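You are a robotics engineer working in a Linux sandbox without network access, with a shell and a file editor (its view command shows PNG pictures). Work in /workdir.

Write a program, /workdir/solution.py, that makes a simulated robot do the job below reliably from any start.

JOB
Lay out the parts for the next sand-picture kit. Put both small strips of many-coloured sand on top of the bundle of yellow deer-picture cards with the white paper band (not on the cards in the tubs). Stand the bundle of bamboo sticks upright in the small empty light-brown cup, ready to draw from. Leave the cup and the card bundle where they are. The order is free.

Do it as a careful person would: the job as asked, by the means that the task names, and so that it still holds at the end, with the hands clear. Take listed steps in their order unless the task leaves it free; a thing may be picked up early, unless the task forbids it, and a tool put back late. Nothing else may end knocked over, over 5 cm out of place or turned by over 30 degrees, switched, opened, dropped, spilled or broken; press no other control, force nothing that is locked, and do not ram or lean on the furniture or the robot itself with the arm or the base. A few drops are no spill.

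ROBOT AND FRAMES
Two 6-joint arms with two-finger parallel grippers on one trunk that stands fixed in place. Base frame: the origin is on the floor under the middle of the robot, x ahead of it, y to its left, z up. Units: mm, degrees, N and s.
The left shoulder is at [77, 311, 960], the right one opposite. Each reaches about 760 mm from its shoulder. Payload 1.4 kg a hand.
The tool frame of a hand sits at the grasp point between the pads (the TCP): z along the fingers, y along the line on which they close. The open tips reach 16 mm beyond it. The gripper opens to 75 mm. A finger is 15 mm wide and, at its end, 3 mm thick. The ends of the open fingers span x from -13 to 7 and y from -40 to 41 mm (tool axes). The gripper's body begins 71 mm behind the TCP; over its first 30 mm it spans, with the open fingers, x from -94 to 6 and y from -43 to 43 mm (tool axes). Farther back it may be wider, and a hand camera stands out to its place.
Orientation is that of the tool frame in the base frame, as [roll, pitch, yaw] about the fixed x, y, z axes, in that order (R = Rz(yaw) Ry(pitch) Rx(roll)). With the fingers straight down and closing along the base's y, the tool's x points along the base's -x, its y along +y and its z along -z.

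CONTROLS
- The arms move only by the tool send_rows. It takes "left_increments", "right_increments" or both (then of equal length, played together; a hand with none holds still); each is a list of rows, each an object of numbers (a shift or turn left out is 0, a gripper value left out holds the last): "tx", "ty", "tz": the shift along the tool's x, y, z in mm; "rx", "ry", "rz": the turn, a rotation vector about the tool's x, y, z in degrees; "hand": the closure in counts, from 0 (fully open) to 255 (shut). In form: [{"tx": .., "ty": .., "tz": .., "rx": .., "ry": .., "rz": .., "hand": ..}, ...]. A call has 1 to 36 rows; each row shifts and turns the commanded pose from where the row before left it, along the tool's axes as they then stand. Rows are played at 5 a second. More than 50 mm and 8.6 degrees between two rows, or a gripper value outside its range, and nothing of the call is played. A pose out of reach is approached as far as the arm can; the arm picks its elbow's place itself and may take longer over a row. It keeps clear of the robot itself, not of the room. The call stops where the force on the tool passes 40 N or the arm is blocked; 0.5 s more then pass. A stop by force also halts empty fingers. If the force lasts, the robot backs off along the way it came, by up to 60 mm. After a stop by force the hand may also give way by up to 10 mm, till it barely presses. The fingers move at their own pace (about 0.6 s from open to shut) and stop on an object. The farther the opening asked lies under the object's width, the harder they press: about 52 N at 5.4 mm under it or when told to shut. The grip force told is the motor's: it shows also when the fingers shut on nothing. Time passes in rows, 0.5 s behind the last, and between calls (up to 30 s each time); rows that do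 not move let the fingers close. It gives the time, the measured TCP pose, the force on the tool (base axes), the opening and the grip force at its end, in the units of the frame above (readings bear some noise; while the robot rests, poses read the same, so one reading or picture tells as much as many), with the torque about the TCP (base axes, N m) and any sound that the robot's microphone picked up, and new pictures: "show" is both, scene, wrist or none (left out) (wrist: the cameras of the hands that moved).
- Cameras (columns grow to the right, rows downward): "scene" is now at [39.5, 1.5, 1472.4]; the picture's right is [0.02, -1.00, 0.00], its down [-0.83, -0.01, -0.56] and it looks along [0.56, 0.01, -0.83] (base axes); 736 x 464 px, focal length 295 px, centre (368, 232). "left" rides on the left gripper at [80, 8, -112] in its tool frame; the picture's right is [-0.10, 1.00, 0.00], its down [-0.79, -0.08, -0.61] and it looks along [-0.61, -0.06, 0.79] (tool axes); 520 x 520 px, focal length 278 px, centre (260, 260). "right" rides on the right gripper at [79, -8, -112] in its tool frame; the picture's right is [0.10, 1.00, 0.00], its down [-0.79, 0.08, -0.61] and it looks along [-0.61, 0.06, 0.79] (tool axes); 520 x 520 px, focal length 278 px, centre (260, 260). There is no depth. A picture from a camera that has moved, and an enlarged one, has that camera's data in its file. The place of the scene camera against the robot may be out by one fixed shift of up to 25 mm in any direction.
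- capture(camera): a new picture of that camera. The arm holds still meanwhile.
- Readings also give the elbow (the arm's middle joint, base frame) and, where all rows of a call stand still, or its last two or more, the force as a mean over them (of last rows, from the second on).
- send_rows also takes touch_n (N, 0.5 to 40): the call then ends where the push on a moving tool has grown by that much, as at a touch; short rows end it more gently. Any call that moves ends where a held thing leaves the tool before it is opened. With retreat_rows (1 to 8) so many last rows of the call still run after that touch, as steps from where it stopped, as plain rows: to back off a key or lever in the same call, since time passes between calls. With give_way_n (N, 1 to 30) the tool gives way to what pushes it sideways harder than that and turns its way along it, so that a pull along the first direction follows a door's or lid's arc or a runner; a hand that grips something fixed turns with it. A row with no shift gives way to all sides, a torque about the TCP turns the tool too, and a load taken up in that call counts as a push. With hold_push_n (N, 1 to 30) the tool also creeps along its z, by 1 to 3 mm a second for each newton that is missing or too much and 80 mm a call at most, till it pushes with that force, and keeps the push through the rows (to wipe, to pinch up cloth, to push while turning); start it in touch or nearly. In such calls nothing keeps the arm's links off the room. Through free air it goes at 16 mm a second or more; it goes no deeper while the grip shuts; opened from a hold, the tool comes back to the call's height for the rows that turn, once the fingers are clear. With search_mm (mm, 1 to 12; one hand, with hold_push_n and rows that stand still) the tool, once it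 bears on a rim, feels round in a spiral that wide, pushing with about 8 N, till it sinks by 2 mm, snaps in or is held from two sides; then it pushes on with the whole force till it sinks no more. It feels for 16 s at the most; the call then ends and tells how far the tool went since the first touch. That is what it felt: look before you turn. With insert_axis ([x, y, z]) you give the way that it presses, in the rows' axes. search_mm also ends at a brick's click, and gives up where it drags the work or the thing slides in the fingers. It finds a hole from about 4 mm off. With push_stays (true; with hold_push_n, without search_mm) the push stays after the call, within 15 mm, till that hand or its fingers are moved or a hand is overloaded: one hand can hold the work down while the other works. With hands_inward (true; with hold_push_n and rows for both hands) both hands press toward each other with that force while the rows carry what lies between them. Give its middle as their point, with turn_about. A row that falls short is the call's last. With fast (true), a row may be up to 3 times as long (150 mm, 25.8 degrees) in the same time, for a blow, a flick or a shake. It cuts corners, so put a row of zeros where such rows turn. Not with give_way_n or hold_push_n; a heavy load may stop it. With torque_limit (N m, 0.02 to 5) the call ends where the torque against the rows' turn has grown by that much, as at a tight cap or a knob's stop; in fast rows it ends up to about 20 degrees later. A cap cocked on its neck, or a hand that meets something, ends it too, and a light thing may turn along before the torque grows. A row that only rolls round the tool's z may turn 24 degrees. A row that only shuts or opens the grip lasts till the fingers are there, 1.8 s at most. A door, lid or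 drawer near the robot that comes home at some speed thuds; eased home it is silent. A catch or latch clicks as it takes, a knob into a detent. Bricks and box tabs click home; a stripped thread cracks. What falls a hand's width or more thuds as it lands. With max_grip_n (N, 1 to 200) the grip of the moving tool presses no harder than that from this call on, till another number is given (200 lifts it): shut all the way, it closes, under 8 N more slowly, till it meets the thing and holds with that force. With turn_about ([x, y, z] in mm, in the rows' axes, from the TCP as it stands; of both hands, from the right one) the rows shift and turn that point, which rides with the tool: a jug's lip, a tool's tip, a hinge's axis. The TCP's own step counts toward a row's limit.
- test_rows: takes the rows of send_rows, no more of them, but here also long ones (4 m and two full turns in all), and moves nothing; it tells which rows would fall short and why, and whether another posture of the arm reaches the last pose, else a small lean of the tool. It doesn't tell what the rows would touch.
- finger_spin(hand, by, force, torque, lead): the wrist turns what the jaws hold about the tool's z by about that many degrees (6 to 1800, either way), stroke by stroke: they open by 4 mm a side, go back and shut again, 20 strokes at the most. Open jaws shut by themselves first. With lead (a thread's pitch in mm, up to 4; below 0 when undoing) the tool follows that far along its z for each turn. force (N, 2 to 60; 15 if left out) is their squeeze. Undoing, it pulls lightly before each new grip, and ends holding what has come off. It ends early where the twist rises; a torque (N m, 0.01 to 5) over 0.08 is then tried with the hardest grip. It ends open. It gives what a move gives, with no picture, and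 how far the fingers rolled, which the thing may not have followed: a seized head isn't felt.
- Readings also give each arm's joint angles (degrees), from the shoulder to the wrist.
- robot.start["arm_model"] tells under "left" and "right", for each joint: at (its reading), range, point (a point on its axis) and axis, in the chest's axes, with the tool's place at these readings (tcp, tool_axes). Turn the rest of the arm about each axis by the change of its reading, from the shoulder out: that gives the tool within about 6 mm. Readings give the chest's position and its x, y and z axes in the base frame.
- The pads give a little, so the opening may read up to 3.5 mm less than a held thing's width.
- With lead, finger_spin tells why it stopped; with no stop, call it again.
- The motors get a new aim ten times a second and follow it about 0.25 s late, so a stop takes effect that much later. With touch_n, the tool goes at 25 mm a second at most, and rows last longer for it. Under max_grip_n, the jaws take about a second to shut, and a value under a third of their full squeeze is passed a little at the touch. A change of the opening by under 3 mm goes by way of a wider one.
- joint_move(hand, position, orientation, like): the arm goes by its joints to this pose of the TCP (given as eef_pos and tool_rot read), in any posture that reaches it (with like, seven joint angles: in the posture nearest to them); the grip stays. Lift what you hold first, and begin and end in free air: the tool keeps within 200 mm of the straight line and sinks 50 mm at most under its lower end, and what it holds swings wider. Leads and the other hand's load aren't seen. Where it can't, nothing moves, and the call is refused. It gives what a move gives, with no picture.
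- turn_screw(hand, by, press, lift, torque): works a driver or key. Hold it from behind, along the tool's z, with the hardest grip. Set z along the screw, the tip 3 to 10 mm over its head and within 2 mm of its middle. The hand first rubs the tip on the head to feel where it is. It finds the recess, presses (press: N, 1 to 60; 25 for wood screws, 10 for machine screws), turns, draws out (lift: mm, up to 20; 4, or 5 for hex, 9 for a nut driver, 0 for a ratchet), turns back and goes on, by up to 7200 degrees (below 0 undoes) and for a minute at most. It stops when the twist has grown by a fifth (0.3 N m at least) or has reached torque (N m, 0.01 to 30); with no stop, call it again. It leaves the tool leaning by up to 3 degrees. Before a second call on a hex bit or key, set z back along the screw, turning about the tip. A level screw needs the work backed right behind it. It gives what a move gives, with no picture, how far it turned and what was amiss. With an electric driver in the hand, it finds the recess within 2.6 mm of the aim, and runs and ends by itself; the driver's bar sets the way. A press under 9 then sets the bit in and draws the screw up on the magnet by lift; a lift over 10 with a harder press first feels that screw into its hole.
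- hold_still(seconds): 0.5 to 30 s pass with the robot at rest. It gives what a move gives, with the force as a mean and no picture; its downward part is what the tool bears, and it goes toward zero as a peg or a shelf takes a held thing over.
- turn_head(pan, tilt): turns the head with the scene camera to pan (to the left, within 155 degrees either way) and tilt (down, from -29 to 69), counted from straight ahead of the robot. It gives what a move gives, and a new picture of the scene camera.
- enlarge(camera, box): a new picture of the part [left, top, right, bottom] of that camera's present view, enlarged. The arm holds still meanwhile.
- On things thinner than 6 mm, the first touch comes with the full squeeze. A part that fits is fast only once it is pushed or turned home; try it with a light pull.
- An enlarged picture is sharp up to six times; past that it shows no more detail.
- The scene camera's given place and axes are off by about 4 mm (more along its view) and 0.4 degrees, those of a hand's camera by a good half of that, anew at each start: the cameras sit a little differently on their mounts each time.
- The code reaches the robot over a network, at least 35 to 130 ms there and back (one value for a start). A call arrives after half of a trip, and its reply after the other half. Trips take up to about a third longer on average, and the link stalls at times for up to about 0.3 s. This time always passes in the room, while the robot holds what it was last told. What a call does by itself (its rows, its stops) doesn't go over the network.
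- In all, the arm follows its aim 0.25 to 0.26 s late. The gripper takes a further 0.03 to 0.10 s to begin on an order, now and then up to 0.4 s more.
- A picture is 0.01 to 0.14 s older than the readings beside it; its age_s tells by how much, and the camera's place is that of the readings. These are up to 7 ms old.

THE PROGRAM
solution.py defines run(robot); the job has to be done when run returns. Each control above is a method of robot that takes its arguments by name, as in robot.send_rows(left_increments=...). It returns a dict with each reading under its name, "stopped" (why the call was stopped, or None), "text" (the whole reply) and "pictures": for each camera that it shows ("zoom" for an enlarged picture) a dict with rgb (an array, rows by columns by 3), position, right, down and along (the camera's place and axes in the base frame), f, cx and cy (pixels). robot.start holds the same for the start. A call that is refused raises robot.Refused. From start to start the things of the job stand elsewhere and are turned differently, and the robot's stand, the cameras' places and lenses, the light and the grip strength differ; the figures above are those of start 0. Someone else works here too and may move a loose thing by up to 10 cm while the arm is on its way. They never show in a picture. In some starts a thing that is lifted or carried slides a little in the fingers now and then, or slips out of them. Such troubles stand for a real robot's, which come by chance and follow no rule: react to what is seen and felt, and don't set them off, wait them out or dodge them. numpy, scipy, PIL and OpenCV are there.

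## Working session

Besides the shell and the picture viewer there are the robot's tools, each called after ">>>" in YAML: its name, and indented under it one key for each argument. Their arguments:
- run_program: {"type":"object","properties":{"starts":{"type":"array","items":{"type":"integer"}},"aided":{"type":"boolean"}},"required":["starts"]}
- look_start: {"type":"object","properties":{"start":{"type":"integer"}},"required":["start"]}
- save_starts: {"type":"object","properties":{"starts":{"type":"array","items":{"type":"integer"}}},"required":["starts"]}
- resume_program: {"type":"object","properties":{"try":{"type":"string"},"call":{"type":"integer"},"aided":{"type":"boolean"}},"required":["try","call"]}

Start 0 reads:
clock: 0.0
left_eef_pos: [260.6, 467.4, 978.2]
left_tool_rot: [179.2, -0.1, -179.7]
left_ft_force: [0.5, 0.0, -0.2]
left_wrist_torque: [-0.01, 0.0, 0.01]
left_opening: 74.8
left_grip_force: 0.1
left_joint angles: [-34.0, 4.9, 0.0, 99.8, 74.9, 90.7, -33.7]
left_elbow: [95.6, 323.7, 1222.8]
right_eef_pos: [304.8, -143.6, 983.7]
right_tool_rot: [179.5, 1.1, -180.0]
right_ft_force: [-0.2, -0.5, 0.6]
right_wrist_torque: [0.01, -0.02, 0.02]
right_opening: 75.1
right_grip_force: 0.0
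right_joint angles: [28.5, 11.2, 0.0, 91.2, 76.4, 90.0, 28.5]
right_elbow: [119.6, -263.3, 1219.6]
chest position: [-0.0, 0.0, 960.0]
chest axes: [[1.0, -0.0002, 0.0], [0.0002, 1.0, 0.0], [0.0, 0.0, 1.0]]
head pan, tilt: [1.0, 56.2]
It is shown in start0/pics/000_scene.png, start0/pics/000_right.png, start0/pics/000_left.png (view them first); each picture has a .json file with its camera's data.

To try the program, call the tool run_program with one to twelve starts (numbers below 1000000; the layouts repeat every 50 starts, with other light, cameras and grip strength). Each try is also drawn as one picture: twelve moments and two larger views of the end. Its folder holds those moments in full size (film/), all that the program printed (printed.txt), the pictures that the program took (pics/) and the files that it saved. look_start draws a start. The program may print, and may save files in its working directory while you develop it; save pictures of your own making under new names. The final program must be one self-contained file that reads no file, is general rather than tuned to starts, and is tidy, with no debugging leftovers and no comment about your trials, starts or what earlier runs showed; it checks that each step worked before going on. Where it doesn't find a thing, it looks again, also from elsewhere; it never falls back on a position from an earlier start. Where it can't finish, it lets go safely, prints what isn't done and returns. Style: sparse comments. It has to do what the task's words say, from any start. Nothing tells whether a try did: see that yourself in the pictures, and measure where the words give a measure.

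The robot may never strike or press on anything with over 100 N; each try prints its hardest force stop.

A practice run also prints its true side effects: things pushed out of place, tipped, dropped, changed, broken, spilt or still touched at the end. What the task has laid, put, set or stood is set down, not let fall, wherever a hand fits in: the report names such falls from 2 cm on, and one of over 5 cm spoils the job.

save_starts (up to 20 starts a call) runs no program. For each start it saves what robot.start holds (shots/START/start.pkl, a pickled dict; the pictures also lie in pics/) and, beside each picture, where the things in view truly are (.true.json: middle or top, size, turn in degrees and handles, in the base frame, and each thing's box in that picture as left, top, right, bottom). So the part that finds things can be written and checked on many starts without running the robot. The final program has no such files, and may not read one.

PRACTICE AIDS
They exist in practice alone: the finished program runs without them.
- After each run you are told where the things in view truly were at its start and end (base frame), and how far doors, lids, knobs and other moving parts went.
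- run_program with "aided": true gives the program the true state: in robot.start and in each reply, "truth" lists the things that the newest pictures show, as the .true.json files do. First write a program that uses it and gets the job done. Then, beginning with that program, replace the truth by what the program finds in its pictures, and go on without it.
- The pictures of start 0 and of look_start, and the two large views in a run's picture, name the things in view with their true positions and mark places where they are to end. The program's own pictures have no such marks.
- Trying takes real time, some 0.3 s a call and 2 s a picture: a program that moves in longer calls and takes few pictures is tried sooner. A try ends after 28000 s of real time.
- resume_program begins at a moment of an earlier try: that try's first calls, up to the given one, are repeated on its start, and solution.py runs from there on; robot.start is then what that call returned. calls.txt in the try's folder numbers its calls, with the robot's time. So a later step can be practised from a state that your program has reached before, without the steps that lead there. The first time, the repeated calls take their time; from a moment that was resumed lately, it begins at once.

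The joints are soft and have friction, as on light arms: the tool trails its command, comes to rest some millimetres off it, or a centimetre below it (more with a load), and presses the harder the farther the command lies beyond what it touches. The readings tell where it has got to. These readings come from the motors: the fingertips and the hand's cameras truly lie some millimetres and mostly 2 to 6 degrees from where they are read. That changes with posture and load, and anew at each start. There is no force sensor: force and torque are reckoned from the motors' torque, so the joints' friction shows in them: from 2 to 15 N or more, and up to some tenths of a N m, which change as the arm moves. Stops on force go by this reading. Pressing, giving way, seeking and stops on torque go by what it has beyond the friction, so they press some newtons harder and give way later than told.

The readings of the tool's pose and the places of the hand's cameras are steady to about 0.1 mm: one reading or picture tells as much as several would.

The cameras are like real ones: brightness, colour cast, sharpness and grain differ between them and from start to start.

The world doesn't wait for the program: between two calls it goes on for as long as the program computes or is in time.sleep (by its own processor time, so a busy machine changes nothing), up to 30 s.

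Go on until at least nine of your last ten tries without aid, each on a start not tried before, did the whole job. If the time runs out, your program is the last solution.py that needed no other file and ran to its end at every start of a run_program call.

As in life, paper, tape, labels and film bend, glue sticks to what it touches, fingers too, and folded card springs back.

```bash
cd /workdir; ls -laR . | head -50; cat start0/pics/*.json; nproc; free -g; python3 -c "import cv2, numpy, scipy; print(cv2.__version__, numpy.__version__, scipy.__version__)"; pip list 2>/dev/null
```

```text
.:
total 16
drwxr-xr-x  4 agent agent 4096 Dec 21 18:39 .
drwxr-xr-x 22 root  root  4096 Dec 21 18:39 ..
drwxr-xr-x  2 agent agent 4096 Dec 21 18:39 pics
drwxr-xr-x  3 agent agent 4096 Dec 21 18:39 start0

./pics:
total 8
drwxr-xr-x 2 agent agent 4096 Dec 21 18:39 .
drwxr-xr-x 4 agent agent 4096 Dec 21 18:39 ..

./start0:
total 12
drwxr-xr-x 3 agent agent 4096 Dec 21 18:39 .
drwxr-xr-x 4 agent agent 4096 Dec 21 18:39 ..
drwxr-xr-x 2 agent agent 4096 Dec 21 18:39 pics

./start0/pics:
total 1076
drwxr-xr-x 2 agent agent   4096 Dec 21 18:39 .
drwxr-xr-x 3 agent agent   4096 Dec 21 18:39 ..
-rw-r--r-- 1 agent agent    197 Jan  1  1970 000_left.json
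-rw-r--r-- 1 agent agent 303772 Jan  1  1970 000_left.png
-rw-r--r-- 1 agent agent    196 Jan  1  1970 000_right.json
-rw-r--r-- 1 agent agent 325111 Jan  1  1970 000_right.png
-rw-r--r-- 1 agent agent    193 Jan  1  1970 000_scene.json
-rw-r--r-- 1 agent agent 443449 Jan  1  1970 000_scene.png
{"position": [182.6, 472.5, 1090.7], "right": [0.0923, 0.9957, 0.0128], "down": [0.7879, -0.0809, 0.6104], "along": [0.6088, -0.0463, -0.7919], "f": 277.5, "cx": 260.0, "cy": 260.0, "age_s": 0.107}{"position": [224.3, -151.7, 1094.0], "right": [-0.0971, 0.9953, 0.007], "down": [0.7755, 0.0712, 0.6273], "along": [0.6238, 0.0664, -0.7788], "f": 277.5, "cx": 260.0, "cy": 260.0, "age_s": 0.099}{"position": [39.5, 1.5, 1472.4], "right": [0.0175, -0.9998, 0.0], "down": [-0.8305, -0.0145, -0.5568], "along": [0.5567, 0.0097, -0.8307], "f": 294.9, "cx": 368.0, "cy": 232.0, "age_s": 0.108}2
               total        used        free      shared  buff/cache   available
Mem:               3           0           3           0           0           3
Swap:              0           0           0
4.12.0 2.3.5 1.16.1
```

View /workdir/start0/pics/000_scene.png

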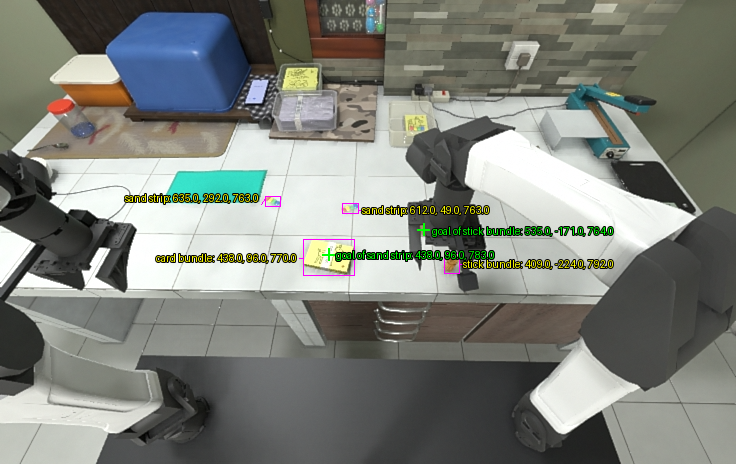

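View /workdir/start0/pics/000_right.png

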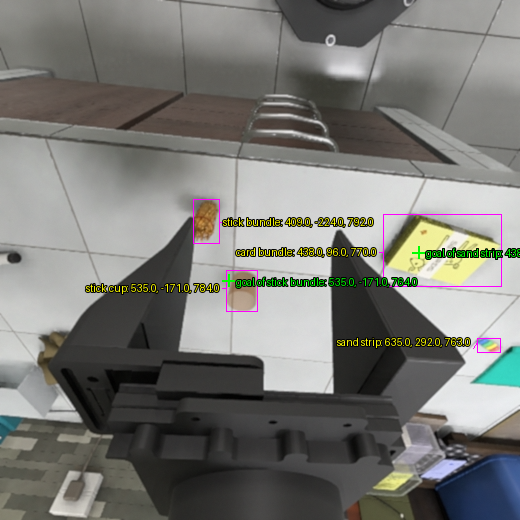

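View /workdir/start0/pics/000_left.png

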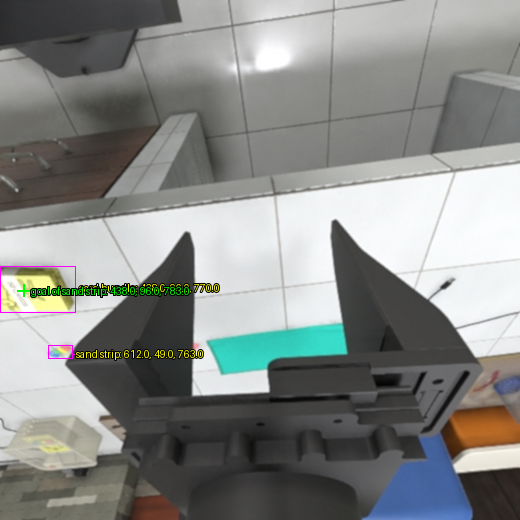

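>>> save_starts:
  starts: [0,1,2,3,4,5,6,7,8,9,10,11,12,13,14,15,16,17,18,19]

```text
shots/0: start.pkl, pics/000_scene.true.json, pics/000_right.true.json, pics/000_left.true.json
shots/1: start.pkl, pics/000_scene.true.json, pics/000_right.true.json, pics/000_left.true.json
shots/2: start.pkl, pics/000_scene.true.json, pics/000_right.true.json, pics/000_left.true.json
shots/3: start.pkl, pics/000_scene.true.json, pics/000_right.true.json, pics/000_left.true.json
shots/4: start.pkl, pics/000_scene.true.json, pics/000_right.true.json, pics/000_left.true.json
shots/5: start.pkl, pics/000_scene.true.json, pics/000_right.true.json, pics/000_left.true.json
shots/6: start.pkl, pics/000_scene.true.json, pics/000_right.true.json, pics/000_left.true.json
shots/7: start.pkl, pics/000_scene.true.json, pics/000_right.true.json, pics/000_left.true.json
shots/8: start.pkl, pics/000_scene.true.json, pics/000_right.true.json, pics/000_left.true.json
shots/9: start.pkl, pics/000_scene.true.json, pics/000_right.true.json, pics/000_left.true.json
shots/10: start.pkl, pics/000_scene.true.json, pics/000_right.true.json, pics/000_left.true.json
shots/11: start.pkl, pics/000_scene.true.json, pics/000_right.true.json, pics/000_left.true.json
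shots/12: start.pkl, pics/000_scene.true.json, pics/000_right.true.json, pics/000_left.true.json
shots/13: start.pkl, pics/000_scene.true.json, pics/000_right.true.json, pics/000_left.true.json
shots/14: start.pkl, pics/000_scene.true.json, pics/000_right.true.json, pics/000_left.true.json
shots/15: start.pkl, pics/000_scene.true.json, pics/000_right.true.json, pics/000_left.true.json
shots/16: start.pkl, pics/000_scene.true.json, pics/000_right.true.json, pics/000_left.true.json
shots/17: start.pkl, pics/000_scene.true.json, pics/000_right.true.json, pics/000_left.true.json
shots/18: start.pkl, pics/000_scene.true.json, pics/000_right.true.json, pics/000_left.true.json
shots/19: start.pkl, pics/000_scene.true.json, pics/000_right.true.json, pics/000_left.true.json
```

```bash
cd /workdir; ls -R shots | head -40; cat shots/0/pics/*.true.json; python3 -c "
import pickle
s=pickle.load(open('shots/0/start.pkl','rb'))
for k,v in s.items():
    if k=='pictures':
        for c,p in v.items(): print(c,{a:(b if a!='rgb' else b.shape) for a,b in p.items()})
    else: print(k,':',v)
"
```

```text
shots:
0
1
10
11
12
13
14
15
16
17
18
19
2
3
4
5
6
7
8
9

shots/0:
pics
start.pkl

shots/0/pics:
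000_left.json
000_left.png
000_left.true.json
000_right.json
000_right.png
000_right.true.json
000_scene.json
000_scene.png
000_scene.true.json

shots/1:
pics
start.pkl
{"time_s": 0.0, "things": [{"name": "sand strip", "centre": [635.0, 292.0, 763.0], "size": [54.0, 23.0, 6.0], "yaw": -120.0, "tilt": 0, "foot_top_z": [760.0, 766.0]}, {"name": "card bundle", "centre": [438.0, 96.0, 770.0], "size": [118.0, 77.0, 20.0], "yaw": -102.0, "tilt": 0, "foot_top_z": [760.0, 780.0], "box": [0, 266, 75, 312]}, {"name": "sand strip", "centre": [612.0, 49.0, 763.0], "size": [54.0, 23.0, 6.0], "yaw": -66.0, "tilt": 0, "foot_top_z": [760.0, 766.0], "box": [48, 345, 72, 358]}, {"name": "stick bundle", "centre": [409.0, -224.0, 792.0], "size": [31.0, 31.0, 64.0], "yaw": 177.0, "tilt": 0, "foot_top_z": [760.0, 824.0]}, {"name": "stick cup", "top": [535.0, -171.0, 764.0], "size": [27.0, 27.0], "yaw": -93.0}, {"name": "stick cup", "centre": [535.0, -171.0, 784.0], "size": [45.0, 44.0, 48.0], "yaw": -93.0, "tilt": 0, "foot_top_z": [760.0, 808.0]}]}{"time_s": 0.0, "things": [{"name": "sand strip", "centre": [635.0, 292.0, 763.0], "size": [54.0, 23.0, 6.0], "yaw": -120.0, "tilt": 0, "foot_top_z": [760.0, 766.0], "box": [477, 338, 500, 352]}, {"name": "card bundle", "centre": [438.0, 96.0, 770.0], "size": [118.0, 77.0, 20.0], "yaw": -102.0, "tilt": 0, "foot_top_z": [760.0, 780.0], "box": [383, 214, 501, 286]}, {"name": "sand strip", "centre": [612.0, 49.0, 763.0], "size": [54.0, 23.0, 6.0], "yaw": -66.0, "tilt": 0, "foot_top_z": [760.0, 766.0]}, {"name": "stick bundle", "centre": [409.0, -224.0, 792.0], "size": [31.0, 31.0, 64.0], "yaw": 177.0, "tilt": 0, "foot_top_z": [760.0, 824.0], "box": [193, 199, 219, 243]}, {"name": "stick cup", "top": [535.0, -171.0, 764.0], "size": [27.0, 27.0], "yaw":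 -93.0}, {"name": "stick cup", "centre": [535.0, -171.0, 784.0], "size": [45.0, 44.0, 48.0], "yaw": -93.0, "tilt": 0, "foot_top_z": [760.0, 808.0], "box": [226, 270, 257, 311]}]}{"time_s": 0.0, "things": [{"name": "sand strip", "centre": [635.0, 292.0, 763.0], "size": [54.0, 23.0, 6.0], "yaw": -120.0, "tilt": 0, "foot_top_z": [760.0, 766.0], "box": [265, 196, 280, 206]}, {"name": "card bundle", "centre": [438.0, 96.0, 770.0], "size": [118.0, 77.0, 20.0], "yaw": -102.0, "tilt": 0, "foot_top_z": [760.0, 780.0], "box": [303, 239, 354, 275]}, {"name": "sand strip", "centre": [612.0, 49.0, 763.0], "size": [54.0, 23.0, 6.0], "yaw": -66.0, "tilt": 0, "foot_top_z": [760.0, 766.0], "box": [342, 203, 358, 213]}, {"name": "stick bundle", "centre": [409.0, -224.0, 792.0], "size": [31.0, 31.0, 64.0], "yaw": 177.0, "tilt": 0, "foot_top_z": [760.0, 824.0], "box": [444, 253, 459, 273]}, {"name": "stick cup", "top": [535.0, -171.0, 764.0], "size": [27.0, 27.0], "yaw": -93.0}, {"name": "stick cup", "centre": [535.0, -171.0, 784.0], "size": [45.0, 44.0, 48.0], "yaw": -93.0, "tilt": 0, "foot_top_z": [760.0, 808.0]}]}stopped : None
text : clock: 0.0
left_eef_pos: [260.6, 467.4, 978.2]
left_tool_rot: [179.2, -0.1, -179.7]
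left_ft_force: [0.5, 0.0, -0.2]
left_wrist_torque: [-0.01, 0.0, 0.01]
left_opening: 74.8
left_grip_force: 0.1
left_joint angles: [-34.0, 4.9, 0.0, 99.8, 74.9, 90.7, -33.7]
left_elbow: [95.6, 323.7, 1222.8]
right_eef_pos: [304.8, -143.6, 983.7]
right_tool_rot: [179.5, 1.1, -180.0]
right_ft_force: [-0.2, -0.5, 0.6]
right_wrist_torque: [0.01, -0.02, 0.02]
right_opening: 75.1
right_grip_force: 0.0
right_joint angles: [28.5, 11.2, 0.0, 91.2, 76.4, 90.0, 28.5]
right_elbow: [119.6, -263.3, 1219.6]
chest position: [-0.0, 0.0, 960.0]
chest axes: [[1.0, -0.0002, 0.0], [0.0002, 1.0, 0.0], [0.0, 0.0, 1.0]]
head pan, tilt: [1.0, 56.2]
clock : 0.0
left_eef_pos : [260.6, 467.4, 978.2]
left_tool_rot : [179.2, -0.1, -179.7]
left_ft_force : [0.5, 0.0, -0.2]
left_wrist_torque : [-0.01, 0.0, 0.01]
left_opening : 74.8
left_grip_force : 0.1
left_joint angles : [-34.0, 4.9, 0.0, 99.8, 74.9, 90.7, -33.7]
left_elbow : [95.6, 323.7, 1222.8]
right_eef_pos : [304.8, -143.6, 983.7]
right_tool_rot : [179.5, 1.1, -180.0]
right_ft_force : [-0.2, -0.5, 0.6]
right_wrist_torque : [0.01, -0.02, 0.02]
right_opening : 75.1
right_grip_force : 0.0
right_joint angles : [28.5, 11.2, 0.0, 91.2, 76.4, 90.0, 28.5]
right_elbow : [119.6, -263.3, 1219.6]
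chest position : [-0.0, 0.0, 960.0]
chest axes : [[1.0, -0.0002, 0.0], [0.0002, 1.0, 0.0], [0.0, 0.0, 1.0]]
head pan, tilt : [1.0, 56.2]
scene {'position': array([  39.5,    1.5, 1472.4]), 'right': array([ 0.0175, -0.9998,  0.    ]), 'down': array([-0.8305, -0.0145, -0.5568]), 'along': array([ 0.5567,  0.0097, -0.8307]), 'f': 294.9, 'cx': 368.0, 'cy': 232.0, 'age_s': 0.108, 'rgb': (464, 736, 3)}
right {'position': array([ 224.3, -151.7, 1094. ]), 'right': array([-0.0971,  0.9953,  0.007 ]), 'down': array([0.7755, 0.0712, 0.6273]), 'along': array([ 0.6238,  0.0664, -0.7788]), 'f': 277.5, 'cx': 260.0, 'cy': 260.0, 'age_s': 0.099, 'rgb': (520, 520, 3)}
left {'position': array([ 182.6,  472.5, 1090.7]), 'right': array([0.0923, 0.9957, 0.0128]), 'down': array([ 0.7879, -0.0809,  0.6104]), 'along': array([ 0.6088, -0.0463, -0.7919]), 'f': 277.5, 'cx': 260.0, 'cy': 260.0, 'age_s': 0.107, 'rgb': (520, 520, 3)}
arm_model : {'left': {'at': [-34.04, 4.93, 0.0, 99.84, 74.85, 90.67, -33.71], 'range': [[-148.0, 173.0], [-88.0, 118.0], [0.0, 0.0], [2.0, 175.0], [-88.0, 88.0], [2.0, 178.0], [-118.0, 118.0]], 'point': [[60.0, 300.0, -40.9], [76.6, 311.2, 0.0], [76.6, 311.2, 0.0], [95.4, 323.9, 263.0], [304.4, 465.1, 258.6], [337.5, 487.5, 184.8], [304.7, 465.8, 149.3]], 'axis': [[0.0, 0.0, -1.0], [-0.5598, 0.8287, 0.0], [0.0, 0.0, 0.0], [-0.5598, 0.8287, 0.0], [-0.5598, 0.8287, 0.0], [0.8286, 0.5597, 0.0065], [0.0011, -0.0133, 0.9999]], 'slides': [False, False, False, False, False, False, False], 'tcp': [260.6, 467.3, 18.3], 'tool_axes': [[-1.0, -0.0059, 0.0011], [-0.0058, 0.9999, 0.0133], [-0.0011, 0.0133, -0.9999]]}, 'right': {'at': [28.49, 11.21, 0.0, 91.22, 76.38, 90.03, 28.48], 'range': [[-148.0, 173.0], [-88.0, 118.0], [0.0, 0.0], [2.0, 175.0], [-88.0, 88.0], [2.0, 178.0], [-118.0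, 118.0]], 'point': [[60.0, -300.0, -40.9], [77.6, -290.4, 0.0], [77.6, -290.4, 0.0], [122.7, -266.0, 259.0], [344.3, -145.7, 264.8], [380.4, -126.1, 191.7], [346.3, -144.6, 155.6]], 'axis': [[0.0, 0.0, 1.0], [-0.477, 0.8789, 0.0], [0.0, 0.0, 0.0], [-0.477, 0.8789, 0.0], [-0.477, 0.8789, 0.0], [-0.8787, -0.4769, -0.0208], [0.0185, 0.0094, -0.9998]], 'slides': [False, False, False, False, False, False, False], 'tcp': [304.7, -143.4, 23.8], 'tool_axes': [[-0.9998, -0.0002, -0.0185], [-0.0003, 1.0, 0.0094], [0.0185, 0.0094, -0.9998]]}}
```

>>> save_starts:
  starts: [20,21,22,23,24,25,26,27,28,29]

```text
shots/20: start.pkl, pics/000_scene.true.json, pics/000_right.true.json, pics/000_left.true.json
shots/21: start.pkl, pics/000_scene.true.json, pics/000_right.true.json, pics/000_left.true.json
shots/22: start.pkl, pics/000_scene.true.json, pics/000_right.true.json, pics/000_left.true.json
shots/23: start.pkl, pics/000_scene.true.json, pics/000_right.true.json, pics/000_left.true.json
shots/24: start.pkl, pics/000_scene.true.json, pics/000_right.true.json, pics/000_left.true.json
shots/25: start.pkl, pics/000_scene.true.json, pics/000_right.true.json, pics/000_left.true.json
shots/26: start.pkl, pics/000_scene.true.json, pics/000_right.true.json, pics/000_left.true.json
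shots/27: start.pkl, pics/000_scene.true.json, pics/000_right.true.json, pics/000_left.true.json
shots/28: start.pkl, pics/000_scene.true.json, pics/000_right.true.json, pics/000_left.true.json
shots/29: start.pkl, pics/000_scene.true.json, pics/000_right.true.json, pics/000_left.true.json
```

```bash
cd /workdir; cat > tbl.py <<'E'
import json,glob,pickle,sys
for s in range(50):
    try: st=pickle.load(open(f'shots/{s}/start.pkl','rb'))
    except: continue
    seen={}
    for c in ['scene','left','right']:
        for t in json.load(open(f'shots/{s}/pics/000_{c}.true.json'))['things']:
            if 'centre' in t:
                k=(t['name'],tuple(t['centre']))
                seen.setdefault(k,[t,''])
                if 'box' in t: seen[k][1]+=c[0]
    print(s,st['left_eef_pos'],st['right_eef_pos'],st['chest position'],st['head pan, tilt'],st['pictures']['scene']['position'],st['pictures']['scene']['f'],st['pictures']['left']['f'])
    for k in sorted(seen):
        t,c=seen[k]
        print('    ',t['name'],t['centre'],t['size'],t['yaw'],t['tilt'],t['foot_top_z'],c)
E
python3 tbl.py
```

```text
0 [260.6, 467.4, 978.2] [304.8, -143.6, 983.7] [-0.0, 0.0, 960.0] [1.0, 56.2] [  39.5    1.5 1472.4] 294.9 277.5
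     card bundle [438.0, 96.0, 770.0] [118.0, 77.0, 20.0] -102.0 0 [760.0, 780.0] slr
     sand strip [612.0, 49.0, 763.0] [54.0, 23.0, 6.0] -66.0 0 [760.0, 766.0] sl
     sand strip [635.0, 292.0, 763.0] [54.0, 23.0, 6.0] -120.0 0 [760.0, 766.0] sr
     stick bundle [409.0, -224.0, 792.0] [31.0, 31.0, 64.0] 177.0 0 [760.0, 824.0] sr
     stick cup [535.0, -171.0, 784.0] [45.0, 44.0, 48.0] -93.0 0 [760.0, 808.0] r
1 [252.7, 299.9, 1027.9] [270.3, 42.8, 982.0] [-0.1, 0.1, 960.0] [30.5, 54.5] [  29.6   44.5 1474.8] 311.4 277.5
     card bundle [201.0, 279.0, 770.0] [118.0, 77.0, 20.0] 17.0 0 [760.0, 780.0] slr
     sand strip [291.0, 474.0, 763.0] [54.0, 23.0, 6.0] 8.0 0 [760.0, 766.0] sl
     sand strip [343.0, 374.0, 763.0] [54.0, 23.0, 6.0] 36.0 0 [760.0, 766.0] slr
     stick bundle [363.0, 35.0, 792.0] [31.0, 31.0, 64.0] 89.0 0 [760.0, 824.0] slr
     stick cup [442.0, 162.0, 784.0] [45.0, 44.0, 48.0] 27.0 0 [760.0, 808.0] slr
2 [294.0, 411.0, 976.5] [327.2, -220.5, 980.5] [0.2, -0.0, 960.0] [-24.4, 50.6] [  38.8  -38.5 1481.1] 316.3 277.5
     card bundle [443.0, -87.0, 770.0] [118.0, 77.0, 20.0] 12.0 0 [760.0, 780.0] slrTraceback (most recent call last):
  File "/workdir/tbl.py", line 15, in <module>
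    print('    ',t['name'],t['centre'],t['size'],t['yaw'],t['tilt'],t['foot_top_z'],c)
                                       ~^^^^^^^^
KeyError: 'size'
```

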